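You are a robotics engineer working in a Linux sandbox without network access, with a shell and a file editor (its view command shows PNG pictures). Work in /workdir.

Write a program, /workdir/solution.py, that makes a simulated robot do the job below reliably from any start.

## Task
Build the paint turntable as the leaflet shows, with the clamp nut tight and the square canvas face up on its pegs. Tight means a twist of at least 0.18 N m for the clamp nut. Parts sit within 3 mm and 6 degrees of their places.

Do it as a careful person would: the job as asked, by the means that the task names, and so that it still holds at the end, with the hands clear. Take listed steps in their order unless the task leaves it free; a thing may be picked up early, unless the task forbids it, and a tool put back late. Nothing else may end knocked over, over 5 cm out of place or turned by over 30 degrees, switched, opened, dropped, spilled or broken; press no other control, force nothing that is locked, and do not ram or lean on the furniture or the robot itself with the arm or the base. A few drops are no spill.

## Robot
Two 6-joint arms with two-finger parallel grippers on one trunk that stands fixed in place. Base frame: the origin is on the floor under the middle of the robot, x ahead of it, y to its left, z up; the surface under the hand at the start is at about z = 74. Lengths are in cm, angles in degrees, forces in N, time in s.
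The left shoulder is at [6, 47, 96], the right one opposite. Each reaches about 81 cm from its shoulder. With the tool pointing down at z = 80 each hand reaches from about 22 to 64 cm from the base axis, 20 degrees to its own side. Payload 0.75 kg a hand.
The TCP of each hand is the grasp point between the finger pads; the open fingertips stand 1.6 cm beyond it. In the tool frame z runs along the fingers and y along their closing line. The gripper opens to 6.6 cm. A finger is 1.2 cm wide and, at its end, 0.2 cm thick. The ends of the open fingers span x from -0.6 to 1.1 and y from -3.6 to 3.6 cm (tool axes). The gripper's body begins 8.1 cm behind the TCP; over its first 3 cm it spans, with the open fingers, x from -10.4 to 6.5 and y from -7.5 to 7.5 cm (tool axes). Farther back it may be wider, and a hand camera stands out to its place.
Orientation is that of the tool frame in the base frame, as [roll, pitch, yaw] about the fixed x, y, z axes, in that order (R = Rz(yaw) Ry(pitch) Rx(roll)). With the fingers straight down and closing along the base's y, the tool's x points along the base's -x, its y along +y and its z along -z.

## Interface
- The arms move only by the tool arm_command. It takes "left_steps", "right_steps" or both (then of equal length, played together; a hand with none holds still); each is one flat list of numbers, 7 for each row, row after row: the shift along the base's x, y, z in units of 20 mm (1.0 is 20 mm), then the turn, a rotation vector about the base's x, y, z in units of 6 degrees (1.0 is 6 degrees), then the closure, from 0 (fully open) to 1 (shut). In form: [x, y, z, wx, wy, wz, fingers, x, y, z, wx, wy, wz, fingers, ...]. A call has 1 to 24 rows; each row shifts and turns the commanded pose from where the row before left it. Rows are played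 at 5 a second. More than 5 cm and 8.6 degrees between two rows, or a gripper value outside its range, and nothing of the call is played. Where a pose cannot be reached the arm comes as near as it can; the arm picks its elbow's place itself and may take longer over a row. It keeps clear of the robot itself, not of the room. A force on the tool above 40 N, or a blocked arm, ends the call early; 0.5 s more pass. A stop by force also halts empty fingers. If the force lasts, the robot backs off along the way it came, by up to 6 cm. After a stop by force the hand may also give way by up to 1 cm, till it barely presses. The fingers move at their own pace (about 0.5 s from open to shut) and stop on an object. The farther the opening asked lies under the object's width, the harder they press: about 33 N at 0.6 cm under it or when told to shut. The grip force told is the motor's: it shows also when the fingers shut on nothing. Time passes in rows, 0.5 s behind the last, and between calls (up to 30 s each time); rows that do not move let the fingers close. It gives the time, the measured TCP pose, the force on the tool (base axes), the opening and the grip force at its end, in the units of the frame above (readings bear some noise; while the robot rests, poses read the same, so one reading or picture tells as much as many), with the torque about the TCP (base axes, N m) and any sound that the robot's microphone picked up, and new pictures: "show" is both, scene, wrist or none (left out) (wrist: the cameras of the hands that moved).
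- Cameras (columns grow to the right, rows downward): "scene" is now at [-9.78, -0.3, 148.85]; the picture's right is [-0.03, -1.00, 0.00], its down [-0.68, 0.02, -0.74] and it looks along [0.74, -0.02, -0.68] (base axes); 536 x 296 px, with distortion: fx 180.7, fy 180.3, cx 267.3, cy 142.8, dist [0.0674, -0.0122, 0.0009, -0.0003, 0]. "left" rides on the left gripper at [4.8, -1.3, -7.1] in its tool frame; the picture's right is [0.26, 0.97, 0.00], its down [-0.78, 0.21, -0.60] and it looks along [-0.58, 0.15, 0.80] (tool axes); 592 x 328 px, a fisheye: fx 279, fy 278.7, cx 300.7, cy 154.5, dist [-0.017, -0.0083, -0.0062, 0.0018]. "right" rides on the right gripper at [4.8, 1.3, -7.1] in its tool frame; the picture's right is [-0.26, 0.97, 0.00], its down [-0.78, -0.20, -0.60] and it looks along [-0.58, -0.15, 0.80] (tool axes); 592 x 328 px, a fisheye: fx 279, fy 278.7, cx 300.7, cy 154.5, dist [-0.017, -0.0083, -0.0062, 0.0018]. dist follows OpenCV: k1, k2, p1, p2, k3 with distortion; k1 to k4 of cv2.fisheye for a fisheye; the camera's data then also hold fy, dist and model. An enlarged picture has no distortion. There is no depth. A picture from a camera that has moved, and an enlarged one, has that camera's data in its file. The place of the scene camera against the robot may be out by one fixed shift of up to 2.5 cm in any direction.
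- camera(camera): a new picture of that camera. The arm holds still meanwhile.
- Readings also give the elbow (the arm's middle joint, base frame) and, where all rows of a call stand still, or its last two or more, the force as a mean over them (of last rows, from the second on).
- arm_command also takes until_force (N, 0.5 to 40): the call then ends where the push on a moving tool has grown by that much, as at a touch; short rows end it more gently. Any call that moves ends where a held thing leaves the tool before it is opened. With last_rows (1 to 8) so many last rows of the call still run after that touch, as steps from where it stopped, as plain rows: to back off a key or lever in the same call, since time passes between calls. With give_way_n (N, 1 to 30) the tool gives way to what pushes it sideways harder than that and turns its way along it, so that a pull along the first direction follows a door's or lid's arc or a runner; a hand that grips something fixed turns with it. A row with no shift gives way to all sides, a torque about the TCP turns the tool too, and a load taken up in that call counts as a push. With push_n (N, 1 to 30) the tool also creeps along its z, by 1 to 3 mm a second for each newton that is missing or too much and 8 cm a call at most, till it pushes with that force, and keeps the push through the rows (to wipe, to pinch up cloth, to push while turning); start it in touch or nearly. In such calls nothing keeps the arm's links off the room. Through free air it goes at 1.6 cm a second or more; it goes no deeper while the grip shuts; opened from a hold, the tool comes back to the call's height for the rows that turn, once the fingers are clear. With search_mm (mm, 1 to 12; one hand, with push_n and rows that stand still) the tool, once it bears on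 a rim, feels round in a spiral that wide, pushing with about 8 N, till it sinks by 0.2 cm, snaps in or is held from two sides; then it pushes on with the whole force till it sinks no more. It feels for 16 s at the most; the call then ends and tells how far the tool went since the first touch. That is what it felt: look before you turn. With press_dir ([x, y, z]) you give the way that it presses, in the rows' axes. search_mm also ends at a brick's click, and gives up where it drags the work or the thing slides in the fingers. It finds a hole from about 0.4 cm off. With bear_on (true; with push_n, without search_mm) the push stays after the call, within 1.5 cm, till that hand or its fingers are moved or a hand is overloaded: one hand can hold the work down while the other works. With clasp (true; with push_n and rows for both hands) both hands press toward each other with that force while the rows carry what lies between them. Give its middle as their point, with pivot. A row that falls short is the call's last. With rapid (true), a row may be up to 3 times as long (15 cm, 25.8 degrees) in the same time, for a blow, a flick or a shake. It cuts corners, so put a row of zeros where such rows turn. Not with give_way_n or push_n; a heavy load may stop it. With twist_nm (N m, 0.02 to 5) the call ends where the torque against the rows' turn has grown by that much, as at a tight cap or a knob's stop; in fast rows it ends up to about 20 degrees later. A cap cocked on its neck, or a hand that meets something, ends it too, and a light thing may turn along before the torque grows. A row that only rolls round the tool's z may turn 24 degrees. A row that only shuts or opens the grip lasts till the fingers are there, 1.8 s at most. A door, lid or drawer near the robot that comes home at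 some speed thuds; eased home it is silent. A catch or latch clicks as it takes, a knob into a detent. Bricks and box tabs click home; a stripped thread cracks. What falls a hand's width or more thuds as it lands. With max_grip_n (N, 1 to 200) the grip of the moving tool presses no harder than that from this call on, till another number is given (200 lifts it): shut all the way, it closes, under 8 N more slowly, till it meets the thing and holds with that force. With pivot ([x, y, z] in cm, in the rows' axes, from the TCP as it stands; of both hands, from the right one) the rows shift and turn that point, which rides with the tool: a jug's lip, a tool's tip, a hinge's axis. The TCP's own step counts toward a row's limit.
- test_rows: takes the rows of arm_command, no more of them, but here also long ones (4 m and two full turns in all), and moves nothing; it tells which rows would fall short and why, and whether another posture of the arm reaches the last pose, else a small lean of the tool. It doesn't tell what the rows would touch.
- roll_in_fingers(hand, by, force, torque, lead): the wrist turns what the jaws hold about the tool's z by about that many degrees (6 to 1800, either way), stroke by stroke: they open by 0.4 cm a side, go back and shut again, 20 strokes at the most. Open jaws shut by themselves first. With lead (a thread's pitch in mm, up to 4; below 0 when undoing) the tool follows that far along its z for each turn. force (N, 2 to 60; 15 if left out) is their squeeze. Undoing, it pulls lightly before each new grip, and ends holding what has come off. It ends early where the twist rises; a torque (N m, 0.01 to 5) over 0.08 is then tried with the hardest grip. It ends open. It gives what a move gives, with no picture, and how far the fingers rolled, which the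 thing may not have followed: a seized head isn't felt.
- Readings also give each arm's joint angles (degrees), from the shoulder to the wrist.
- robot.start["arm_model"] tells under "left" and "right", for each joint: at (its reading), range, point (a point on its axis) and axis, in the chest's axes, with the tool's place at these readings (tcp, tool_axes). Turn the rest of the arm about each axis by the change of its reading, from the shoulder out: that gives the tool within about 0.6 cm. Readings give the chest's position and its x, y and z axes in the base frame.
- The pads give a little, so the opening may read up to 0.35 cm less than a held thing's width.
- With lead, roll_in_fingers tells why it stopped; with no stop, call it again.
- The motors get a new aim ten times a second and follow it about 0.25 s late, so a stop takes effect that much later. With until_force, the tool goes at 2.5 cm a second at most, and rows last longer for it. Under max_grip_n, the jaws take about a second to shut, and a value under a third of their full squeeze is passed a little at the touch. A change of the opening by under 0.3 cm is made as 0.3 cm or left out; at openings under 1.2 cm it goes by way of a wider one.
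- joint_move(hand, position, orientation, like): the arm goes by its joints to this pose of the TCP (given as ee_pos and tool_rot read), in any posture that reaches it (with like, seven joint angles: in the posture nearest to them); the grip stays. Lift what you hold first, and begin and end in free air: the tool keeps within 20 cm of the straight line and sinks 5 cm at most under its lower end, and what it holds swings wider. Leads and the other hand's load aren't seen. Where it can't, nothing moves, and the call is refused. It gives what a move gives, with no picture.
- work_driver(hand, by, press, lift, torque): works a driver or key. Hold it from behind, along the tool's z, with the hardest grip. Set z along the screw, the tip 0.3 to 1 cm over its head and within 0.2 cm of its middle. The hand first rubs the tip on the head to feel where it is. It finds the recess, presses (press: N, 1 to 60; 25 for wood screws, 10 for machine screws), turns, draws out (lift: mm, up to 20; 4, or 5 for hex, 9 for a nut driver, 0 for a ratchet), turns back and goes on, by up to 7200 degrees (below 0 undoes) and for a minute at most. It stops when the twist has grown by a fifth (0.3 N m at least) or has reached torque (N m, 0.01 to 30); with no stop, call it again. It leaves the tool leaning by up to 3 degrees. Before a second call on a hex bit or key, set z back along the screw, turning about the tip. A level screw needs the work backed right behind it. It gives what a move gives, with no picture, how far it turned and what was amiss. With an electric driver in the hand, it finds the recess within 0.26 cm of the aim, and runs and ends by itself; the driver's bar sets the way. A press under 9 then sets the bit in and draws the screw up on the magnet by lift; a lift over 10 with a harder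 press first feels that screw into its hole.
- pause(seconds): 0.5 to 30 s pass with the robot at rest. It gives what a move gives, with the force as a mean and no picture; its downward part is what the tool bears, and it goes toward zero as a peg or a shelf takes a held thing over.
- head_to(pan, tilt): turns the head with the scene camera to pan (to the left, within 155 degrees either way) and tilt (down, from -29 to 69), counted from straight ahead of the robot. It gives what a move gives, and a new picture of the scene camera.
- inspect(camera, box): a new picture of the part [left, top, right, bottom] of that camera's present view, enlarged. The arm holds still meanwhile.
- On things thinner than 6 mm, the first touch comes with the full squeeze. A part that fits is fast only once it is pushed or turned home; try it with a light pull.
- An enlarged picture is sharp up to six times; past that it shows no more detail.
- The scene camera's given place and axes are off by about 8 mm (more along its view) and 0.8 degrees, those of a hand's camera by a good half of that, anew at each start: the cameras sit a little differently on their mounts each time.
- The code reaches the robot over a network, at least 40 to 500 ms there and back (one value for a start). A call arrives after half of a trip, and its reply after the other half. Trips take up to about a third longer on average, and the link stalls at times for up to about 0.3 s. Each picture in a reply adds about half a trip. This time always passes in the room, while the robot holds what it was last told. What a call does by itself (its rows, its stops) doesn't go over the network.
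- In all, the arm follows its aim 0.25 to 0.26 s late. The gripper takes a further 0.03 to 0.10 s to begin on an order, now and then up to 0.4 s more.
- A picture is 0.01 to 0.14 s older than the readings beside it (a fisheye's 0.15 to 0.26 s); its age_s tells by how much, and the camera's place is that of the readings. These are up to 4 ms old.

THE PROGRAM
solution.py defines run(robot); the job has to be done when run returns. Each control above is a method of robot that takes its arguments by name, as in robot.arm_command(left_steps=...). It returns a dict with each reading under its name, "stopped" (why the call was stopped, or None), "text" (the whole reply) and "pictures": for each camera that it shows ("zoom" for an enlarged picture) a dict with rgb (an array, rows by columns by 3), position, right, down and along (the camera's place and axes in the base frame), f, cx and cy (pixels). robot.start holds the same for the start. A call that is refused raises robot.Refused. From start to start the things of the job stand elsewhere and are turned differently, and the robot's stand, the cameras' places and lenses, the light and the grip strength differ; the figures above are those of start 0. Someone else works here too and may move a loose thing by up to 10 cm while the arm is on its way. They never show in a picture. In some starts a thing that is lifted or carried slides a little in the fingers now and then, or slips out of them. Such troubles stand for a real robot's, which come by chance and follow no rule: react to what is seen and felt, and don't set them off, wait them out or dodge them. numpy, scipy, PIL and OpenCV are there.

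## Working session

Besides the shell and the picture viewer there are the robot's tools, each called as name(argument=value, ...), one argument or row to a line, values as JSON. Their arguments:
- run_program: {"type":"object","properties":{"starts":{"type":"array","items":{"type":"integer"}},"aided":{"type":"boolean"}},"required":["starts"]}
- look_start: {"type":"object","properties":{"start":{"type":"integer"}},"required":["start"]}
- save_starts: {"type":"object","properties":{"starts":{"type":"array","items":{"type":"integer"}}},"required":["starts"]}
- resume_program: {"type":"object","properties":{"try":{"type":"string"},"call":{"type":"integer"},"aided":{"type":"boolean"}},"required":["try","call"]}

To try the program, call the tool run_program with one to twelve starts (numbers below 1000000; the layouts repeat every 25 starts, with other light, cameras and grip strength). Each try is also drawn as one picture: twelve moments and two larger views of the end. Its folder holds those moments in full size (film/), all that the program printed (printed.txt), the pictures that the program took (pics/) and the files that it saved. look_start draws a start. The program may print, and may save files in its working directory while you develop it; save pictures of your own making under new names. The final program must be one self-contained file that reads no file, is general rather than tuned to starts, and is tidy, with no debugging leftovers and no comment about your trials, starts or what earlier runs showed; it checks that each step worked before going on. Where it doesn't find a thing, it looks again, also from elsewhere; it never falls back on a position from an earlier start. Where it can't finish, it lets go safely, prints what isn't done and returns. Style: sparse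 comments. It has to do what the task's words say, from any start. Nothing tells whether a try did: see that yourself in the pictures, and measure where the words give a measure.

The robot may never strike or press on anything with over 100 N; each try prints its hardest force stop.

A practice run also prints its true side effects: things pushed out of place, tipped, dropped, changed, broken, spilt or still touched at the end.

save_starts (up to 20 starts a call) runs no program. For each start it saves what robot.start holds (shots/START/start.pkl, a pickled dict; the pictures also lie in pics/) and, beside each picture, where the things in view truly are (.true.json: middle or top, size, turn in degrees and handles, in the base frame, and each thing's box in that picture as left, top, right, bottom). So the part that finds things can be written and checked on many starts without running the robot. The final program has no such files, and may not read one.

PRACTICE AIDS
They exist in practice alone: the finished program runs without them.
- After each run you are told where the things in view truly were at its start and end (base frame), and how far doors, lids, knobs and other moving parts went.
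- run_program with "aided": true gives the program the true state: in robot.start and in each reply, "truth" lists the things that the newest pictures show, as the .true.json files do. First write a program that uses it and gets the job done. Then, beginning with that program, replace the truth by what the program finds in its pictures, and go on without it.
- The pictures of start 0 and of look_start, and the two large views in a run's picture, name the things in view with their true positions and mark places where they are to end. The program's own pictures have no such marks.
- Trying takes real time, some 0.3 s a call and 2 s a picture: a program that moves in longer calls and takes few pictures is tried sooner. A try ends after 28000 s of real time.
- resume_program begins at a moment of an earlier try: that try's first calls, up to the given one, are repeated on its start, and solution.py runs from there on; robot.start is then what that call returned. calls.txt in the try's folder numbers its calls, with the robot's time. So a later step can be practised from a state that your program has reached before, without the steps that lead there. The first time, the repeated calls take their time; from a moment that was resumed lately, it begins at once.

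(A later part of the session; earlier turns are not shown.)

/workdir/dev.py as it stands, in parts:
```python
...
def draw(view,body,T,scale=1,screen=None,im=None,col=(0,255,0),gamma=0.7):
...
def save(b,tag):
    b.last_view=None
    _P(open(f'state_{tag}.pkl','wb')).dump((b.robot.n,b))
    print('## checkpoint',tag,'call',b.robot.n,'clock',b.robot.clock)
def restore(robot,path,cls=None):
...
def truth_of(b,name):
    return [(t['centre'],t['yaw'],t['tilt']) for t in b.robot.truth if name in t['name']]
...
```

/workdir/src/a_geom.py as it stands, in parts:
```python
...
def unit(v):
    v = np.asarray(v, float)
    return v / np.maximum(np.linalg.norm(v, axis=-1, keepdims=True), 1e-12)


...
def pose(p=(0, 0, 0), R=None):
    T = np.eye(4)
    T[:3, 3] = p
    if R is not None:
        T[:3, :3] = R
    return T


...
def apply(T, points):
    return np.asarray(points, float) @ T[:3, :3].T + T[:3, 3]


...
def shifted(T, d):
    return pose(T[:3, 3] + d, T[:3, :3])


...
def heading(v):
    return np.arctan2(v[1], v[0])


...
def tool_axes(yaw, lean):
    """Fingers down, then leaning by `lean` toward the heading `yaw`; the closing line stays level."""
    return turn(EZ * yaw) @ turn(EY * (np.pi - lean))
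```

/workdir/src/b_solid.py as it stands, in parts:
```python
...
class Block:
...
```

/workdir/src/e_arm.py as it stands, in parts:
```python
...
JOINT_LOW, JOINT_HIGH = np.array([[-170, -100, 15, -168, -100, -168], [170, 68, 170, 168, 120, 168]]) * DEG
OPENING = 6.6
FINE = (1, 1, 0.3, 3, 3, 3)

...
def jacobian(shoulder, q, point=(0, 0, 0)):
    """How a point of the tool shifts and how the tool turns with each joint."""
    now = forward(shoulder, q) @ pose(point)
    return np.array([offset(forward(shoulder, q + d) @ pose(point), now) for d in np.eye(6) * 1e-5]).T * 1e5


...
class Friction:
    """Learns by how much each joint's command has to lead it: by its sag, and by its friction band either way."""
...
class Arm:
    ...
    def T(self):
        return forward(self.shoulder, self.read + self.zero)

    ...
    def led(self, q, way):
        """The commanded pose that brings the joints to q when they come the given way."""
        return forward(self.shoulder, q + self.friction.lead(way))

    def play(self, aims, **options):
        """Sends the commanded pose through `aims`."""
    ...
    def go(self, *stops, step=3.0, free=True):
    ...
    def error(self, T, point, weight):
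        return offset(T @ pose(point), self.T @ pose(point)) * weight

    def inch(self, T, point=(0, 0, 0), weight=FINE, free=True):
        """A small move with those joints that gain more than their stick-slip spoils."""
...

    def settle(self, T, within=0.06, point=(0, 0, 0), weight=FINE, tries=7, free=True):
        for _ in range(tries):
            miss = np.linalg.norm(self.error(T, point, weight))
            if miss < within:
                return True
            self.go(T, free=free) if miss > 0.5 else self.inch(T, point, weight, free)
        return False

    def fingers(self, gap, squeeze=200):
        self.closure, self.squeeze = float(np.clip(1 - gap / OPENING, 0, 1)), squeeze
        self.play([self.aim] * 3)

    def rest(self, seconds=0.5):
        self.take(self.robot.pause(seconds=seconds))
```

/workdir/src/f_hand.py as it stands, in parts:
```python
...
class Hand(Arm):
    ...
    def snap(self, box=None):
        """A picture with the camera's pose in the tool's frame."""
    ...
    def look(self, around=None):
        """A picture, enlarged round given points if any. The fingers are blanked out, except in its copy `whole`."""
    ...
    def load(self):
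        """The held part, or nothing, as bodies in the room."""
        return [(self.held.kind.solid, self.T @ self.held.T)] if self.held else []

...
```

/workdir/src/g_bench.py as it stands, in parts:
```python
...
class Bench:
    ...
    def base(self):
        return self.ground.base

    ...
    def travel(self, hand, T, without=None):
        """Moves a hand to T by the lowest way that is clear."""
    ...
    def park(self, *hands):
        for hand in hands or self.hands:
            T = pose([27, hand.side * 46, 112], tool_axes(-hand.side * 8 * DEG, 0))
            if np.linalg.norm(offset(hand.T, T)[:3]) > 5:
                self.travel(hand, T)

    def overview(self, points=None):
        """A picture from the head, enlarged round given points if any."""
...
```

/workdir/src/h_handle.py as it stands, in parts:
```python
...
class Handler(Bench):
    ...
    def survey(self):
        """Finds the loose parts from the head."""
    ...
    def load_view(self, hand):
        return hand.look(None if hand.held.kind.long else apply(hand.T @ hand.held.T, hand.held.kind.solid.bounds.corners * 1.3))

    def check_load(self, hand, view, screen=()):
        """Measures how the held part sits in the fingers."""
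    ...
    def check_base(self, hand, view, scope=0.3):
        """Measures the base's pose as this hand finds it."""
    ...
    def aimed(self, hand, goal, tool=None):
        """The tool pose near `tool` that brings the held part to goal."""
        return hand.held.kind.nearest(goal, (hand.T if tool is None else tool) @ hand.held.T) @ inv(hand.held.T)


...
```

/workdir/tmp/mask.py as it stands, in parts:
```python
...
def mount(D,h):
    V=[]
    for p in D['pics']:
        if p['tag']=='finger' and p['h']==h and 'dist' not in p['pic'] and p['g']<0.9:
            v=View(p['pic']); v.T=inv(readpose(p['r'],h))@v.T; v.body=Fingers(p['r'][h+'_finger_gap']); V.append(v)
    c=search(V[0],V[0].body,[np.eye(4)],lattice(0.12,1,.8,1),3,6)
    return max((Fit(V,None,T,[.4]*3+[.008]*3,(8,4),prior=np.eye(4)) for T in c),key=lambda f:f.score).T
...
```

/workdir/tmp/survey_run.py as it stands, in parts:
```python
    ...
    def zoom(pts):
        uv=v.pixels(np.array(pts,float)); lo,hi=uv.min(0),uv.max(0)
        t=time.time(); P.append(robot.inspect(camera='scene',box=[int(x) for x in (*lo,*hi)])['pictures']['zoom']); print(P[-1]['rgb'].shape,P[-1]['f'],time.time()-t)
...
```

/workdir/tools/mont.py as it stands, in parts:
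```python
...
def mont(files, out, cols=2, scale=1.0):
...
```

resume_program(
  try="022_start0",
  call=71,
  aided=true,
)

```text
start 0: the program ran to its end; ended at 189 s after 38 calls; force stops 0; side effects: spin bearing is still touched; picture: runs/031_start0/film.png
truly, at the start (base frame, cm): thrust bearing middle [30.4, 17.9, 75.4], turned 171.0 degrees; turntable hub middle [40.3, 24.5, 77.5], turned -90.0 degrees; turntable arm middle [51.3, 28.6, 75.5], turned -80.0 degrees; turntable arm middle [56.8, 26.0, 75.5], turned -90.0 degrees; thick washer middle [43.8, 15.3, 75.1], turned 20.0 degrees; canvas peg middle [40.2, 19.5, 77.0], turned -88.0 degrees; canvas peg middle [61.5, 31.9, 77.0], turned -167.0 degrees; canvas peg middle [48.7, 14.2, 77.0], turned -155.0 degrees; canvas peg middle [29.1, 27.6, 77.0], turned 117.0 degrees; square canvas middle [45.8, -41.6, 82.5], turned -90.0 degrees; splash wall middle [45.8, -21.9, 80.4], turned 0.0 degrees; splash wall middle [45.8, -26.4, 80.4], turned 0.0 degrees; splash wall middle [45.8, -30.9, 80.4], turned 0.0 degrees; splash wall middle [45.8, -35.4, 80.4], turned 0.0 degrees; clamp nut middle [63.6, 27.0, 75.2], turned 63.0 degrees; turntable base middle [45.8, -4.0, 77.2], turned -90.0 degrees
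truly, at the end (base frame, cm): thrust bearing middle [47.0, -4.8, 79.6], turned 133.0 degrees; turntable hub middle [40.3, 24.5, 77.5], turned -90.0 degrees; turntable arm middle [51.3, 28.6, 75.5], turned -80.0 degrees; turntable arm middle [56.8, 26.0, 75.5], turned -90.0 degrees; thick washer middle [43.8, 15.3, 75.1], turned 20.0 degrees; canvas peg middle [61.5, 31.9, 77.0], turned -167.0 degrees; canvas peg middle [48.7, 14.2, 77.0], turned -155.0 degrees; canvas peg middle [29.1, 27.6, 77.0], turned 117.0 degrees; square canvas middle [45.8, -41.6, 82.5], turned -90.0 degrees; splash wall middle [45.8, -21.8, 80.4], turned 0.0 degrees; splash wall middle [45.8, -26.3, 80.4], turned 0.0 degrees; splash wall middle [45.8, -30.8, 80.4], turned 0.0 degrees; splash wall middle [45.8, -35.3, 80.4], turned 0.0 degrees; clamp nut middle [63.6, 27.0, 75.2], turned 62.0 degrees; turntable base middle [45.8, -4.0, 77.2], turned -90.0 degrees; turntable board middle [45.8, -4.0, 75.4], turned -90.0 degrees
y 0.0 rel [0.45 0.4  5.47] [-0.01  0.02] inhand [0.91 0.05 1.69] [0.21, -0.1, 0.72] 3.0 32.3 2
y 0.3 rel [0.45 0.38 5.15] [-0.01  0.02] inhand [0.91 0.02 1.72] [0.08, -0.16, 0.52] 3.0 33.0 2
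y 0.6 rel [0.41 0.46 4.8 ] [-0.01  0.02] inhand [0.94 0.04 1.7 ] [-0.3, 0.41, 0.44] 3.0 33.0 2
y 0.9 rel [0.44 0.41 4.61] [-0.01  0.02] inhand [0.91 0.03 1.72] [-1.2, 1.09, 2.1] 3.0 32.7 2
y 1.2 rel [0.49 0.36 4.64] [0.   0.01] inhand [0.93 0.03 1.67] [-0.79, 1.6, 3.82] 3.0 32.5 1
y 1.5 rel [0.54 0.27 4.59] [0.03 0.01] inhand [0.95 0.02 1.66] [-1.33, 2.52, 6.29] 3.0 32.8 1
y 1.8 rel [0.61 0.19 4.6 ] [ 0.05 -0.  ] inhand [0.9 0.  1.6] [-1.07, 1.92, 6.34] 3.0 33.1 3
y 2.1 rel [0.57 0.23 4.6 ] [ 0.19 -0.09] inhand [0.84 0.03 1.33] [-1.11, 1.75, 7.27] 3.0 33.2 12
y 2.4 rel [0.56 0.2  4.66] [ 0.3  -0.16] inhand [0.74 0.02 1.12] [0.06, 0.45, 6.76] 3.0 32.9 20
x 0.0 rel [ 0.96 -0.75  5.07] [-0.01  0.02] inhand [0.74 0.   1.17] [-0.47, 1.15, 1.11] 3.0 32.9 1
x 0.3 rel [ 0.96 -0.72  4.81] [-0.01  0.01] inhand [0.72 0.   1.15] [-0.92, 1.58, 1.42] 3.0 32.3 1
x 0.6 rel [ 1.01 -0.78  4.76] [ 0.03 -0.01] inhand [ 0.72 -0.01  1.16] [-1.6, 2.66, 3.93] 3.0 32.9 1
x 0.9 rel [ 1.34 -0.96  4.76] [ 0.01 -0.02] inhand [0.51 0.01 1.38] [-1.11, 2.0, 4.31] 3.0 33.0 4
x 1.2 rel [ 1.02 -0.83  4.51] [ 0.23 -0.14] inhand [ 0.69 -0.01  1.06] [-0.38, 1.51, 4.27] 3.0 32.9 14
x 1.5 rel [ 1.05 -0.8   4.38] [ 0.37 -0.23] inhand [ 0.48 -0.01  1.  ] [-0.29, 0.84, 3.61] 3.0 33.0 26
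```

```bash
cd /workdir; cat > solution.py <<'E'
import sys,time; sys.path.insert(0,'/workdir')
from dev import *
def run(robot):
    b=restore(robot,'/workdir/runs/022_start0/state_hover.pkl',Handler)
    h=b.left; o=b.right; seat=pose(EZ*BOSS); old=h.friction; h.friction=Friction(); h.friction.state[:,0]=old.state[:6]
    P=apply(b.base,[0,0,SPINDLE]); ims=[]
    def meas(tag,load=True):
        if load: b.check_load(h,b.load_view(h)); b.check_base(h,h.look())
        rel=inv(b.base)@h.T@h.held.T
        z=o.look(P+Block((-1.2,-1.2,-1),(1.2,1.2,1)).corners); ims.append(draw(z,None,None))
        print(tag,'rel',rel[:3,3].round(2),rel[:2,2].round(3),'inhand',h.held.T[:3,3].round(2),truth_of(b,'bearing'))
    tool=b.aimed(h,b.base@seat); h.go(shifted(tool,EZ*5.5),free=False,step=1.5); h.go(shifted(tool,EZ*4.2)); meas('hover')
    tool=b.aimed(h,b.base@seat); point=h.held.T[:3,3]
    h.settle(shifted(tool,EZ*3.3),0.05,point); meas('set')
    for dz in (3.0,2.8,2.6,2.45,2.4): h.inch(shifted(tool,EZ*dz),point,(1,1,1,3,3,3),free=dz>2.7); print(-h.error(tool,point,1)[:3])
    meas('in'); h.fingers(3.6); h.rest(1); meas('open',False)
    mont(ims,'/workdir/tmp/m.png',4,0.7)
E
```

```text
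(no output)
```

resume_program(
  try="022_start0",
  call=71,
  aided=true,
)

```text
start 0: the program ran to its end; ended at 176 s after 26 calls; force stops 0; side effects: none; picture: runs/032_start0/film.png
truly, at the start (base frame, cm): thrust bearing middle [30.4, 17.9, 75.4], turned 171.0 degrees; turntable hub middle [40.3, 24.5, 77.5], turned -90.0 degrees; turntable arm middle [51.3, 28.6, 75.5], turned -80.0 degrees; turntable arm middle [56.8, 26.0, 75.5], turned -90.0 degrees; thick washer middle [43.8, 15.3, 75.1], turned 20.0 degrees; canvas peg middle [40.2, 19.5, 77.0], turned -88.0 degrees; canvas peg middle [61.5, 31.9, 77.0], turned -167.0 degrees; canvas peg middle [48.7, 14.2, 77.0], turned -155.0 degrees; canvas peg middle [29.1, 27.6, 77.0], turned 117.0 degrees; square canvas middle [45.8, -41.6, 82.5], turned -90.0 degrees; splash wall middle [45.8, -21.9, 80.4], turned 0.0 degrees; splash wall middle [45.8, -26.4, 80.4], turned 0.0 degrees; splash wall middle [45.8, -30.9, 80.4], turned 0.0 degrees; splash wall middle [45.8, -35.4, 80.4], turned 0.0 degrees; clamp nut middle [63.6, 27.0, 75.2], turned 63.0 degrees; turntable base middle [45.8, -4.0, 77.2], turned -90.0 degrees
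truly, at the end (base frame, cm): thrust bearing middle [45.8, -4.0, 79.7], turned 133.0 degrees; turntable hub middle [40.3, 24.5, 77.5], turned -90.0 degrees; turntable arm middle [51.3, 28.6, 75.5], turned -80.0 degrees; turntable arm middle [56.8, 26.0, 75.5], turned -90.0 degrees; thick washer middle [43.8, 15.3, 75.1], turned 20.0 degrees; canvas peg middle [40.2, 19.5, 77.0], turned -88.0 degrees; canvas peg middle [61.5, 31.9, 77.0], turned -167.0 degrees; canvas peg middle [48.7, 14.2, 77.0], turned -155.0 degrees; canvas peg middle [29.1, 27.6, 77.0], turned 117.0 degrees; square canvas middle [45.8, -41.6, 82.5], turned -90.0 degrees; splash wall middle [45.8, -21.9, 80.4], turned 0.0 degrees; splash wall middle [45.8, -26.4, 80.4], turned 0.0 degrees; splash wall middle [45.8, -30.9, 80.4], turned 0.0 degrees; splash wall middle [45.8, -35.4, 80.4], turned 0.0 degrees; clamp nut middle [63.6, 27.0, 75.2], turned 62.0 degrees; turntable base middle [45.8, -4.0, 77.2], turned -90.0 degrees
hover rel [-0.03  0.13  6.32] [0.   0.01] inhand [0.93 0.03 1.68] [([45.7, -3.9, 81.6], 134.0, 1)]
set rel [ 0.07 -0.08  5.15] [-0.    0.01] inhand [0.92 0.02 1.72] [([45.8, -4.1, 80.5], 133.0, 1)]
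[-0.04  0.06  2.88]
[-0.07 -0.05  2.86]
[ 0.03 -0.08  2.78]
[ 0.01 -0.04  2.57]
[ 0.01 -0.04  2.57]
in rel [-0.03 -0.04  4.41] [-0.    0.02] inhand [0.9  0.04 1.68] [([45.8, -4.0, 79.7], 133.0, 2)]
open rel [-0.01 -0.07  4.44] [-0.01  0.02] inhand [0.9  0.04 1.68] [([45.8, -4.0, 79.7], 133.0, 2)]
```

View /workdir/tmp/m.png

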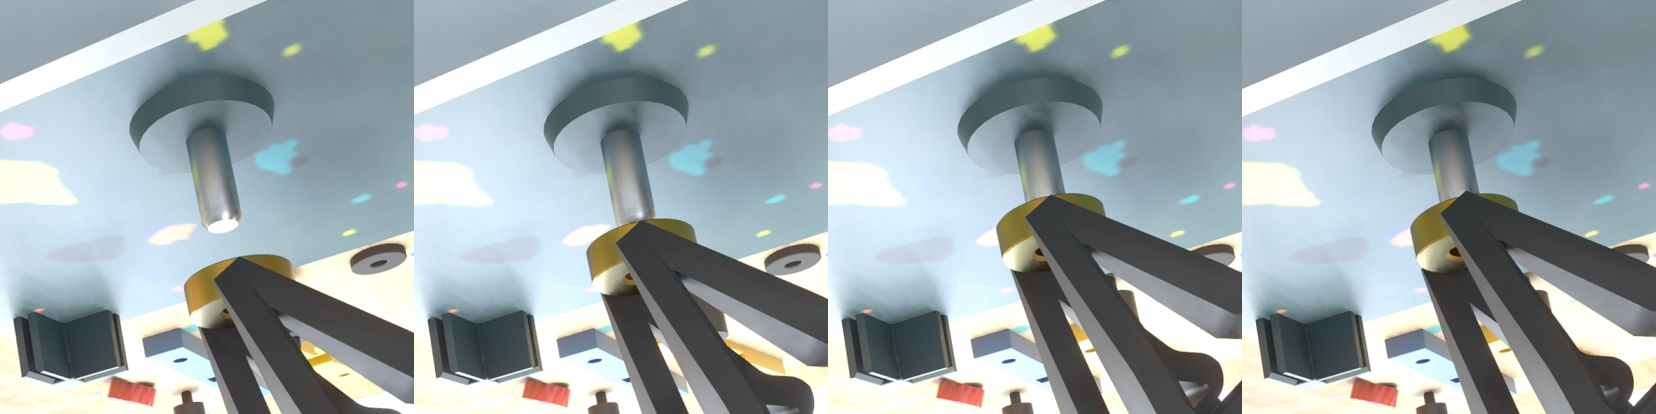

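```bash
cd /workdir
python - <<'E'
s=open('/workdir/src/e_arm.py').read()
s=s.replace("OPENING = 6.6\n","STIFFNESS = np.array([67, 410, 350, 120, 57, 16]) * 100.0\nOPENING = 6.6\n")
s=s.replace('''    def settle(self''','''    def lean_on(self, T, force, point):
        """Moves a point of the tool toward its place in T while it exerts a force, and stays under load."""
        J = jacobian(self.shoulder, self.read + self.zero, point)
        step = np.linalg.solve(J, self.error(T, point, 1)) + J[:3].T @ force / STIFFNESS
        self.play([self.led(self.read + step, np.clip(step / (0.15 * DEG), -1, 1))] * 3)

    def settle(self''')
open('/workdir/src/e_arm.py','w').write(s)
E
cat > solution.py <<'E'
import sys,time; sys.path.insert(0,'/workdir')
from dev import *
def run(robot):
    b=restore(robot,'/workdir/runs/022_start0/state_hover.pkl',Handler)
    h=b.left; o=b.right; seat=pose(EZ*BOSS); old=h.friction; h.friction=Friction(); h.friction.state[:,0]=old.state[:6]
    P=apply(b.base,[0,0,SPINDLE]); ims=[]
    def pic(): ims.append(draw(o.look(P+Block((-1.2,-1.2,-2),(1.2,1.2,1)).corners),None,None))
    def meas(): b.check_load(h,b.load_view(h)); b.check_base(h,h.look())
    tool=b.aimed(h,b.base@seat); h.go(shifted(tool,EZ*5.5),free=False,step=1.5); h.go(shifted(tool,EZ*4.2)); meas()
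    tool=b.aimed(h,b.base@seat); point=h.held.T[:3,3]
    h.settle(shifted(tool,EZ*3.3),0.05,point)
    for dz in (3.0,2.8,2.6,2.45,2.4): h.inch(shifted(tool,EZ*dz),point,(1,1,1,3,3,3),free=dz>2.7)
    h.fingers(3.8); h.held=None; h.go(shifted(h.T,EZ*2.5),step=1); h.fingers(2.0); pic(); print(truth_of(b,'bearing'))
    save(b,'tip')
    tip=np.array([0.7,0,1.7]); R=tool[:3,:3]; at=lambda z: pose(apply(b.base,[0,0,z])-R@tip,R)
    h.settle(at(5.8),0.07,tip); pic(); f=0
    for k in range(22):
        z=(inv(b.base)@h.T@pose(tip))[2,3]; h.lean_on(at(z-0.25),-EZ*f,tip)
        now=(inv(b.base)@h.T@pose(tip))[:3,3]; f=np.clip(f+(now[2]-z+0.25)*7,0,28)
        if k%5==4: pic()
        else: o.snap([0,0,592,328])
        print(now.round(2),'%.1f'%f,h.reply['left_mean force'],truth_of(b,'bearing')[0])
    mont(ims,'/workdir/tmp/m.png',3,0.6)
E
```

```text
(no output)
```

resume_program(
  try="022_start0",
  call=71,
  aided=true,
)

```text
start 0: the program ran to its end; ended at 223 s after 72 calls; force stops 0; side effects: spin bearing is still touched; picture: runs/033_start0/film.png
truly, at the start (base frame, cm): thrust bearing middle [30.4, 17.9, 75.4], turned 171.0 degrees; turntable hub middle [40.3, 24.5, 77.5], turned -90.0 degrees; turntable arm middle [51.3, 28.6, 75.5], turned -80.0 degrees; turntable arm middle [56.8, 26.0, 75.5], turned -90.0 degrees; thick washer middle [43.8, 15.3, 75.1], turned 20.0 degrees; canvas peg middle [40.2, 19.5, 77.0], turned -88.0 degrees; canvas peg middle [61.5, 31.9, 77.0], turned -167.0 degrees; canvas peg middle [48.7, 14.2, 77.0], turned -155.0 degrees; canvas peg middle [29.1, 27.6, 77.0], turned 117.0 degrees; square canvas middle [45.8, -41.6, 82.5], turned -90.0 degrees; splash wall middle [45.8, -21.9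, 80.4], turned 0.0 degrees; splash wall middle [45.8, -26.4, 80.4], turned 0.0 degrees; splash wall middle [45.8, -30.9, 80.4], turned 0.0 degrees; splash wall middle [45.8, -35.4, 80.4], turned 0.0 degrees; clamp nut middle [63.6, 27.0, 75.2], turned 63.0 degrees; turntable base middle [45.8, -4.0, 77.2], turned -90.0 degrees
truly, at the end (base frame, cm): thrust bearing middle [45.8, -4.0, 79.2], turned 129.0 degrees; turntable hub middle [40.3, 24.5, 77.5], turned -90.0 degrees; turntable arm middle [56.8, 26.0, 75.5], turned -90.0 degrees; thick washer middle [43.8, 15.3, 75.1], turned 20.0 degrees; canvas peg middle [40.2, 19.5, 77.0], turned -88.0 degrees; canvas peg middle [61.5, 31.9, 77.0], turned -167.0 degrees; canvas peg middle [48.7, 14.2, 77.0], turned -155.0 degrees; canvas peg middle [29.1, 27.6, 77.0], turned 117.0 degrees; square canvas middle [45.8, -41.6, 82.5], turned -90.0 degrees; splash wall middle [45.8, -21.8, 80.4], turned 0.0 degrees; splash wall middle [45.8, -26.3, 80.4], turned 0.0 degrees; splash wall middle [45.8, -30.8, 80.4], turned 0.0 degrees; splash wall middle [45.8, -35.3, 80.4], turned 0.0 degrees; clamp nut middle [63.6, 27.0, 75.2], turned 62.0 degrees; turntable base middle [45.8, -4.0, 77.2], turned -90.0 degrees; turntable board middle [45.8, -4.0, 75.4], turned -90.0 degrees
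[([45.7, -4.0, 79.7], 133.0, 2)]
## checkpoint tip call 91 clock 174.0
[-0.13 -0.11  5.48] 0.3 [-2.45, 3.6, 1.43] ([45.7, -4.0, 79.7], 133.0, 2)
[-0.01 -0.24  5.48] 2.1 [-0.45, 0.87, 2.32] ([45.7, -4.0, 79.7], 133.0, 2)
[-0.01 -0.15  5.41] 3.3 [-1.38, 1.83, 4.05] ([45.7, -4.0, 79.7], 133.0, 3)
[-0.08 -0.07  5.27] 4.1 [-0.67, 0.08, 5.99] ([45.7, -4.0, 79.5], 132.0, 10)
[-0.07 -0.08  5.25] 5.7 [-1.4, 0.73, 6.12] ([45.7, -4.0, 79.5], 132.0, 10)
[-0.1  -0.04  5.21] 7.2 [-1.09, 0.93, 7.75] ([45.7, -4.0, 79.5], 132.0, 12)
[-0.11 -0.02  5.2 ] 8.9 [-1.32, 0.58, 8.8] ([45.7, -4.0, 79.5], 132.0, 13)
[-0.16  0.03  5.1 ] 10.0 [-1.32, 1.1, 9.91] ([45.7, -4.0, 79.4], 132.0, 15)
[-0.2   0.05  5.08] 11.6 [-1.84, 1.94, 12.12] ([45.7, -4.0, 79.4], 132.0, 15)
[-0.16  0.01  5.07] 13.3 [-0.92, -0.19, 13.01] ([45.7, -4.0, 79.4], 132.0, 12)
[-0.17  0.02  5.04] 14.8 [-1.28, 0.39, 15.48] ([45.7, -4.0, 79.4], 132.0, 12)
[-0.17  0.02  5.04] 16.5 [-0.18, -1.44, 16.04] ([45.8, -4.0, 79.4], 132.0, 12)
[-0.19  0.04  5.02] 18.1 [-0.43, -1.56, 16.11] ([45.8, -4.0, 79.4], 132.0, 12)
[-0.26  0.07  4.98] 19.6 [-1.71, 0.54, 18.51] ([45.8, -4.0, 79.3], 132.0, 11)
[-0.27  0.08  4.97] 21.3 [-0.84, 0.69, 18.91] ([45.8, -4.0, 79.3], 132.0, 11)
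[-0.28  0.1   4.95] 22.9 [-0.95, -1.22, 19.97] ([45.8, -4.0, 79.3], 132.0, 11)
[-0.28  0.11  4.94] 24.6 [-0.99, -0.05, 21.45] ([45.8, -4.0, 79.3], 132.0, 10)
[-0.3   0.17  4.9 ] 26.1 [-0.83, -0.78, 23.22] ([45.8, -4.0, 79.3], 131.0, 10)
[-0.32  0.19  4.88] 27.7 [0.55, -2.4, 23.36] ([45.8, -4.0, 79.3], 131.0, 9)
[-0.37  0.21  4.83] 28.0 [0.54, -2.51, 24.55] ([45.8, -4.0, 79.2], 130.0, 9)
[-0.44  0.28  4.8 ] 28.0 [-2.27, 1.6, 25.22] ([45.8, -4.0, 79.2], 130.0, 8)
[-0.44  0.29  4.78] 28.0 [-2.22, 1.36, 23.58] ([45.8, -4.0, 79.2], 129.0, 8)
```

View /workdir/tmp/m.png

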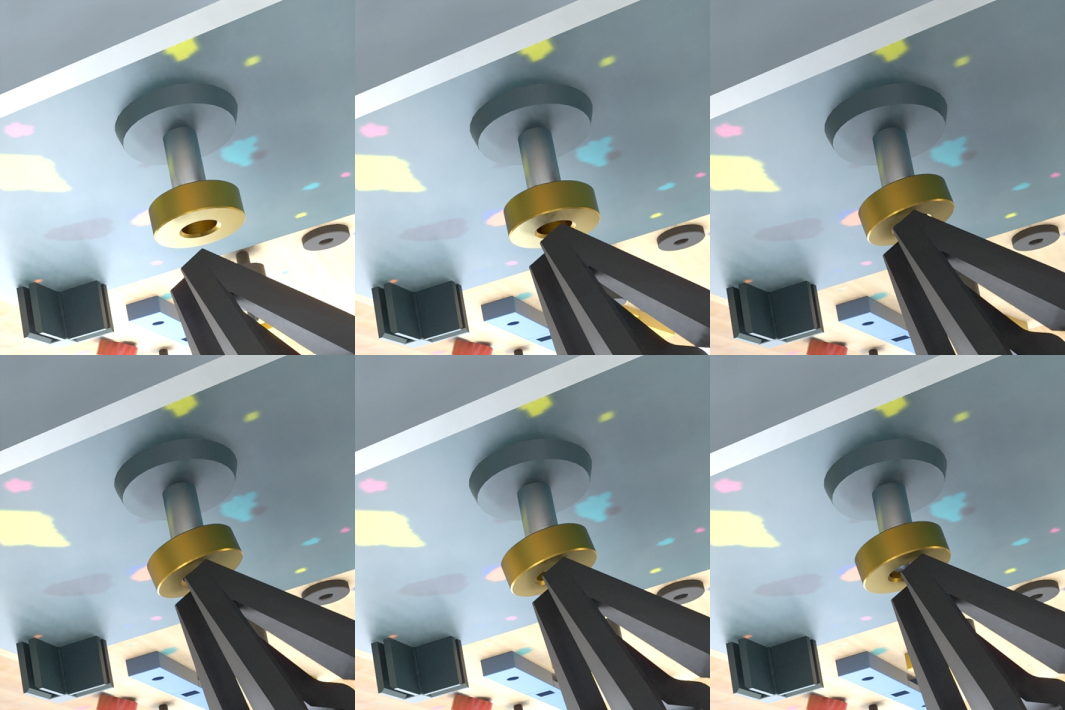

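```bash
cd /workdir; cat > solution.py <<'E'
import sys,time; sys.path.insert(0,'/workdir')
from dev import *
def run(robot):
    b=restore(robot,'/workdir/runs/020_start0/state_cal.pkl',Handler)
    for h in b.hands: old=h.friction; h.friction=Friction(); h.friction.state[:,0]=old.state[:6]
    b.survey(); ims=[]
    th=[t for t in b.things if t.kind is BEARING][0]
    def above(h,P,d,tilt):
        cam=h.mount@h.lens.T; ray=cam[:3,:3]@unit([0,-0.12,1]); yaw=heading(P-h.shoulder)
        R=tool_axes(yaw,tilt*DEG); eye=P-R@ray*d; b.travel(h,pose(eye-R@cam[:3,3],R)); ims.append(draw(h.look(P+Block((-.5,-.5,-.3),(.5,.5,.3)).corners),None,None)); print(R@ray)
    above(b.left,th.middle,13,-25); b.park()
    P=apply(b.base,[0,0,SPINDLE]); above(b.right,P,13,-20); above(b.right,P-EZ*0.4,12,52); b.park()
    v=b.overview(apply(b.leaflet,LEAFLET_MODEL.bounds.corners)); c=apply(b.leaflet,[9.5,8,17.5]); v2=b.overview(c+Block((-3,-13,-8),(3,13,8)).corners)
    ims.append(draw(v2,None,None,1.1))
    mont(ims,'/workdir/tmp/m.png',2,1)
E
```

```text
(no output)
```

resume_program(
  try="020_start0",
  call=49,
  aided=true,
)

```text
start 0: the program crashed; ended at 125 s after 7 calls; force stops 0; side effects: none; picture: runs/034_start0/film.png
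truly, at the start (base frame, cm): thrust bearing middle [30.4, 17.9, 75.4], turned 171.0 degrees; turntable hub middle [40.3, 24.5, 77.5], turned -90.0 degrees; turntable arm middle [51.3, 28.6, 75.5], turned -80.0 degrees; turntable arm middle [56.8, 26.0, 75.5], turned -90.0 degrees; thick washer middle [43.8, 15.3, 75.1], turned 20.0 degrees; canvas peg middle [40.2, 19.5, 77.0], turned -88.0 degrees; canvas peg middle [61.5, 31.9, 77.0], turned -167.0 degrees; canvas peg middle [48.7, 14.2, 77.0], turned -155.0 degrees; canvas peg middle [29.1, 27.6, 77.0], turned 117.0 degrees; square canvas middle [45.8, -41.6, 82.5], turned -90.0 degrees; splash wall middle [45.8, -21.9, 80.4], turned 0.0 degrees; splash wall middle [45.8, -26.4, 80.4], turned 0.0 degrees; splash wall middle [45.8, -30.9, 80.4], turned 0.0 degrees; splash wall middle [45.8, -35.4, 80.4], turned 0.0 degrees; clamp nut middle [63.6, 27.0, 75.2], turned 63.0 degrees; turntable base middle [45.8, -4.0, 77.2], turned -90.0 degrees
truly, at the end (base frame, cm): thrust bearing middle [30.4, 17.9, 75.4], turned 171.0 degrees; turntable hub middle [40.3, 24.5, 77.5], turned -90.0 degrees; turntable arm middle [51.3, 28.6, 75.5], turned -80.0 degrees; turntable arm middle [56.8, 26.0, 75.5], turned -90.0 degrees; thick washer middle [43.8, 15.3, 75.1], turned 20.0 degrees; canvas peg middle [40.2, 19.5, 77.0], turned -88.0 degrees; canvas peg middle [61.5, 31.9, 77.0], turned -167.0 degrees; canvas peg middle [48.7, 14.2, 77.0], turned -155.0 degrees; canvas peg middle [29.1, 27.6, 77.0], turned 117.0 degrees; square canvas middle [45.8, -41.6, 82.5], turned -90.0 degrees; splash wall middle [45.8, -21.9, 80.4], turned 0.0 degrees; splash wall middle [45.8, -26.4, 80.4], turned 0.0 degrees; splash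 wall middle [45.8, -30.9, 80.4], turned 0.0 degrees; splash wall middle [45.8, -35.4, 80.4], turned 0.0 degrees; clamp nut middle [63.6, 27.0, 75.2], turned 63.0 degrees
[ 0.14  0.03 -0.99]
Traceback (most recent call last):
  File "solution.py", line 12, in run
    P=apply(b.base,[0,0,SPINDLE]); above(b.right,P,13,-20); above(b.right,P-EZ*0.4,12,52); b.park()
                                   ~~~~~^^^^^^^^^^^^^^^^^^
  File "solution.py", line 10, in above
    R=tool_axes(yaw,tilt*DEG); eye=P-R@ray*d; b.travel(h,pose(eye-R@cam[:3,3],R)); ims.append(draw(h.look(P+Block((-.5,-.5,-.3),(.5,.5,.3)).corners),None,None)); print(R@ray)
                                              ~~~~~~~~^^^^^^^^^^^^^^^^^^^^^^^^^^^
  File "/workdir/src/g_bench.py", line 82, in travel
    raise Trouble(f"the {hand.name} hand cannot get there")
dev.Trouble: the right hand cannot get there
```

View /workdir/tmp/m.png

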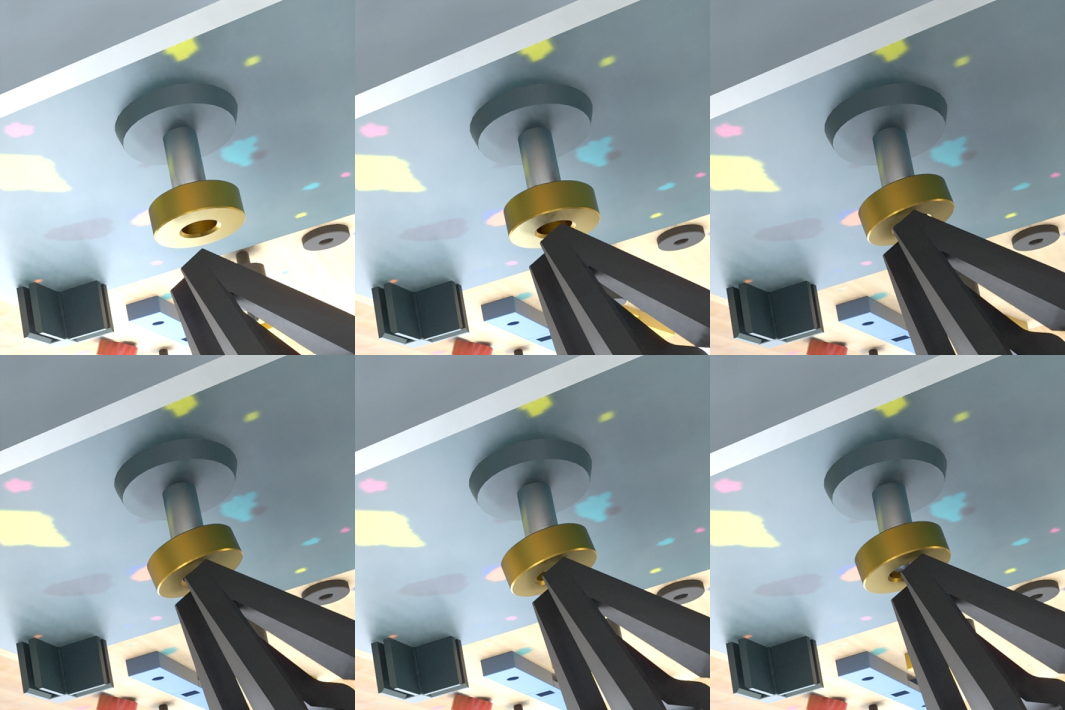

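```bash
cd /workdir; sed -i 's/above(b.right,P,13,-20); above(b.right,P-EZ\*0.4,12,52)/above(b.right,P,13,5); above(b.right,P-EZ*0.4,12,50)/' solution.py; rm tmp/m.png
```

```text
(no output)
```

resume_program(
  try="020_start0",
  call=49,
  aided=true,
)

```text
start 0: the program crashed; ended at 131 s after 9 calls; force stops 0; side effects: none; picture: runs/035_start0/film.png
truly, at the start (base frame, cm): thrust bearing middle [30.4, 17.9, 75.4], turned 171.0 degrees; turntable hub middle [40.3, 24.5, 77.5], turned -90.0 degrees; turntable arm middle [51.3, 28.6, 75.5], turned -80.0 degrees; turntable arm middle [56.8, 26.0, 75.5], turned -90.0 degrees; thick washer middle [43.8, 15.3, 75.1], turned 20.0 degrees; canvas peg middle [40.2, 19.5, 77.0], turned -88.0 degrees; canvas peg middle [61.5, 31.9, 77.0], turned -167.0 degrees; canvas peg middle [48.7, 14.2, 77.0], turned -155.0 degrees; canvas peg middle [29.1, 27.6, 77.0], turned 117.0 degrees; square canvas middle [45.8, -41.6, 82.5], turned -90.0 degrees; splash wall middle [45.8, -21.9, 80.4], turned 0.0 degrees; splash wall middle [45.8, -26.4, 80.4], turned 0.0 degrees; splash wall middle [45.8, -30.9, 80.4], turned 0.0 degrees; splash wall middle [45.8, -35.4, 80.4], turned 0.0 degrees; clamp nut middle [63.6, 27.0, 75.2], turned 63.0 degrees; turntable base middle [45.8, -4.0, 77.2], turned -90.0 degrees
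truly, at the end (base frame, cm): thrust bearing middle [30.4, 17.9, 75.4], turned 171.0 degrees; turntable hub middle [40.3, 24.5, 77.5], turned -90.0 degrees; turntable arm middle [51.3, 28.6, 75.5], turned -80.0 degrees; turntable arm middle [56.8, 26.0, 75.5], turned -90.0 degrees; thick washer middle [43.8, 15.3, 75.1], turned 20.0 degrees; canvas peg middle [40.2, 19.5, 77.0], turned -88.0 degrees; canvas peg middle [61.5, 31.9, 77.0], turned -167.0 degrees; canvas peg middle [48.7, 14.2, 77.0], turned -155.0 degrees; canvas peg middle [29.1, 27.6, 77.0], turned 117.0 degrees; square canvas middle [45.8, -41.6, 82.5], turned -90.0 degrees; splash wall middle [45.8, -21.9, 80.4], turned 0.0 degrees; splash wall middle [45.8, -26.4, 80.4], turned 0.0 degrees; splash wall middle [45.8, -30.9, 80.4], turned 0.0 degrees; splash wall middle [45.8, -35.4, 80.4], turned 0.0 degrees; clamp nut middle [63.6, 27.0, 75.2], turned 63.0 degrees; turntable base middle [45.8, -4.0, 77.2], turned -90.0 degrees
[ 0.14  0.03 -0.99]
[ 0.47  0.32 -0.82]
Traceback (most recent call last):
  File "solution.py", line 12, in run
    P=apply(b.base,[0,0,SPINDLE]); above(b.right,P,13,5); above(b.right,P-EZ*0.4,12,50); b.park()
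                                                          ~~~~~^^^^^^^^^^^^^^^^^^^^^^^^
  File "solution.py", line 10, in above
    R=tool_axes(yaw,tilt*DEG); eye=P-R@ray*d; b.travel(h,pose(eye-R@cam[:3,3],R)); ims.append(draw(h.look(P+Block((-.5,-.5,-.3),(.5,.5,.3)).corners),None,None)); print(R@ray)
                                              ~~~~~~~~^^^^^^^^^^^^^^^^^^^^^^^^^^^
  File "/workdir/src/g_bench.py", line 82, in travel
    raise Trouble(f"the {hand.name} hand cannot get there")
dev.Trouble: the right hand cannot get there
```

View /workdir/tmp/m.png

```text
The path /workdir/tmp/m.png does not exist. Please provide a valid path.
```

```bash
cd /workdir; ls runs/035_start0/pics/ | tail; python - <<'E'
from tools.mont import mont
import glob
f=sorted(glob.glob('/workdir/runs/035_start0/pics/*zoom.png'))[-2:]
mont(f,'/workdir/tmp/m.png',2,1)
E
ls runs/00*/pics | head -60; cat start0/pics/000_scene.true.json 2>/dev/null | head -c 600
```

```text
070_zoom.json
070_zoom.png
071_zoom.json
071_zoom.png
073_zoom.json
073_zoom.png
076_zoom.json
076_zoom.png
080_zoom.json
080_zoom.png
runs/002_start0/pics:
000_left.json
000_left.png
000_right.json
000_right.png
000_scene.json
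000_scene.png
001_zoom.json
001_zoom.png
002_zoom.json
002_zoom.png
003_zoom.json
003_zoom.png
004_zoom.json
004_zoom.png
005_zoom.json
005_zoom.png
006_zoom.json
006_zoom.png
007_zoom.json
007_zoom.png
008_zoom.json
008_zoom.png
009_zoom.json
009_zoom.png
010_zoom.json
010_zoom.png

runs/003_start0/pics:
000_left.json
000_left.png
000_right.json
000_right.png
000_scene.json
000_scene.png
009_scene.json
009_scene.png
010_zoom.json
010_zoom.png
013_left.json
013_left.png
014_zoom.json
014_zoom.png
015_zoom.json
015_zoom.png

runs/005_start7/pics:
000_left.json
000_left.png
000_right.json
000_right.png
000_scene.json
000_scene.png
007_right.json
007_right.png
008_zoom.json
008_zoom.png
014_right.json
014_right.png
015_zoom.json
```

View /workdir/tmp/m.png

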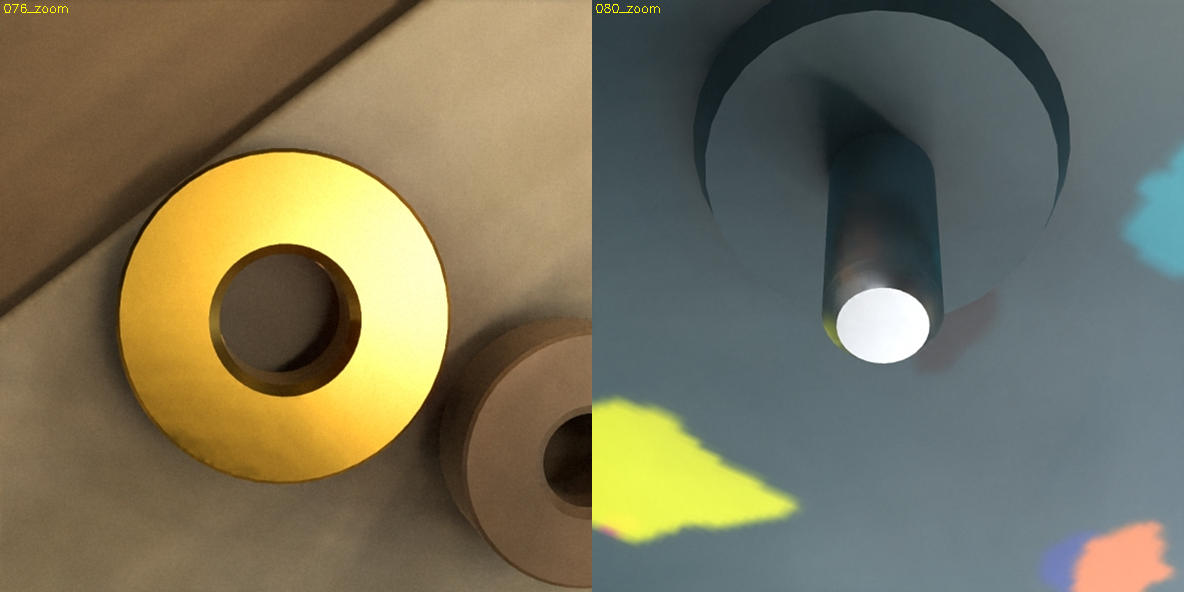

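```bash
cd /workdir; cat > solution.py <<'E'
import sys,time; sys.path.insert(0,'/workdir')
from dev import *
def run(robot):
    b=restore(robot,'/workdir/runs/033_start0/state_tip.pkl',Handler)
    h=b.left; o=b.right; P=apply(b.base,[0,0,SPINDLE])
    def tr(tag):
        z=o.look(P+Block((-1.2,-1.2,-2),(1.2,1.2,1)).corners)
        t=[t for t in b.robot.truth if 'bearing' in t['name']][0]; print(tag,t['centre'],t['yaw'],t['tilt'],h.gap,(inv(b.base)@h.T@pose(tip))[:3,3].round(2))
    tip=np.array([0.7,0,1.7]); R=h.T[:3,:3]; at=lambda z,y=0: pose(apply(b.base,[0,0,z])-R@tip+R[:,1]*y,R)
    h.fingers(4.2); h.go(at(5.5)); h.settle(at(4.5),0.08,tip); tr('round')
    for g in (3.6,3.3): h.fingers(g); tr('gap')
    for y in (0.1,-0.1,0.2,-0.2,0.3,-0.3,0): h.inch(at(4.5,y),tip,free=False); tr('y %.1f'%y)
    h.fingers(4.2); tr('open')
E
```

```text
(no output)
```

resume_program(
  try="033_start0",
  call=91,
  aided=true,
)

```text
start 0: the program ran to its end; ended at 206 s after 29 calls; force stops 0; side effects: none; picture: runs/036_start0/film.png
truly, at the start (base frame, cm): thrust bearing middle [30.4, 17.9, 75.4], turned 171.0 degrees; turntable hub middle [40.3, 24.5, 77.5], turned -90.0 degrees; turntable arm middle [51.3, 28.6, 75.5], turned -80.0 degrees; turntable arm middle [56.8, 26.0, 75.5], turned -90.0 degrees; thick washer middle [43.8, 15.3, 75.1], turned 20.0 degrees; canvas peg middle [40.2, 19.5, 77.0], turned -88.0 degrees; canvas peg middle [61.5, 31.9, 77.0], turned -167.0 degrees; canvas peg middle [48.7, 14.2, 77.0], turned -155.0 degrees; canvas peg middle [29.1, 27.6, 77.0], turned 117.0 degrees; square canvas middle [45.8, -41.6, 82.5], turned -90.0 degrees; splash wall middle [45.8, -21.9, 80.4], turned 0.0 degrees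; splash wall middle [45.8, -26.4, 80.4], turned 0.0 degrees; splash wall middle [45.8, -30.9, 80.4], turned 0.0 degrees; splash wall middle [45.8, -35.4, 80.4], turned 0.0 degrees; clamp nut middle [63.6, 27.0, 75.2], turned 63.0 degrees; turntable base middle [45.8, -4.0, 77.2], turned -90.0 degrees
truly, at the end (base frame, cm): thrust bearing middle [45.7, -4.0, 79.7], turned 133.0 degrees; turntable hub middle [40.3, 24.5, 77.5], turned -90.0 degrees; turntable arm middle [51.3, 28.6, 75.5], turned -80.0 degrees; turntable arm middle [56.8, 26.0, 75.5], turned -90.0 degrees; thick washer middle [43.8, 15.3, 75.1], turned 20.0 degrees; canvas peg middle [40.2, 19.5, 77.0], turned -88.0 degrees; canvas peg middle [61.5, 31.9, 77.0], turned -167.0 degrees; canvas peg middle [48.7, 14.2, 77.0], turned -155.0 degrees; canvas peg middle [29.1, 27.6, 77.0], turned 117.0 degrees; square canvas middle [45.8, -41.6, 82.5], turned -90.0 degrees; splash wall middle [45.8, -21.8, 80.4], turned 0.0 degrees; splash wall middle [45.8, -26.3, 80.4], turned 0.0 degrees; splash wall middle [45.8, -30.8, 80.4], turned 0.0 degrees; splash wall middle [45.8, -35.3, 80.4], turned 0.0 degrees; clamp nut middle [63.6, 27.0, 75.2], turned 63.0 degrees; turntable base middle [45.8, -4.0, 77.2], turned -90.0 degrees
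round [45.7, -4.0, 79.7] 133.0 2 4.21 [ 0.05 -0.02  4.53]
gap [45.7, -4.0, 79.7] 133.0 2 3.59 [ 0.03 -0.01  4.54]
gap [45.7, -4.0, 79.7] 133.0 2 3.31 [ 0.   -0.01  4.55]
y 0.1 [45.7, -4.0, 79.7] 133.0 2 3.31 [0.07 0.03 4.61]
y -0.1 [45.7, -4.0, 79.7] 133.0 2 3.31 [ 0.07 -0.01  4.65]
y 0.2 [45.7, -4.0, 79.7] 133.0 2 3.31 [ 0.07 -0.05  4.68]
y -0.2 [45.7, -4.0, 79.7] 133.0 2 3.31 [-0.01 -0.14  4.48]
y 0.3 [45.7, -4.0, 79.7] 133.0 2 3.31 [0.14 0.01 4.81]
y -0.3 [45.7, -4.0, 79.7] 133.0 2 3.31 [ 0.01 -0.13  4.71]
y 0.0 [45.7, -4.0, 79.7] 133.0 2 3.31 [-0.03  0.04  4.42]
open [45.7, -4.0, 79.7] 133.0 2 4.21 [ 0.06 -0.03  4.52]
```

```bash
cd /workdir; cat > solution.py <<'E'
import sys,time; sys.path.insert(0,'/workdir')
from dev import *
def run(robot):
    b=restore(robot,'/workdir/runs/033_start0/state_tip.pkl',Handler)
    o=b.left; h=b.right; P=apply(b.base,[0,0,SPINDLE]); ims=[]
    old=h.friction; h.friction=Friction(); h.friction.state[:,0]=old.state[:6]
    o.closure=0; o.go(shifted(o.T,[-6,8,4]))
    def pic(): ims.append(draw(o.look(P+Block((-1.2,-1.2,-2),(1.2,1.2,1)).corners),None,None))
    tip=np.array([0.2,0,1.7]); R=tool_axes(heading(P-h.shoulder),0); at=lambda z: pose(apply(b.base,[0,0,z])-R@tip,R)
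    h.closure=1-2.0/6.6; h.go(shifted(h.T,EZ*4),at(9)); b.check_base(h,h.look()); h.settle(at(5.9),0.07,tip); pic(); f=0; print(h.read/DEG)
    for k in range(26):
        z=(inv(b.base)@h.T@pose(tip))[2,3]; h.lean_on(at(z-0.25),-EZ*f,tip)
        now=(inv(b.base)@h.T@pose(tip))[:3,3]; f=np.clip(f+(now[2]-z+0.25)*9,0,28)
        if k%5==4: pic()
        else: o.snap([0,0,592,328])
        print(now.round(2),'%.1f'%f,h.reply['right_mean force'],truth_of(b,'bearing')[0])
        if now[2]<2.9: break
    mont(ims,'/workdir/tmp/m.png',3,0.6)
E
```

```text
(no output)
```

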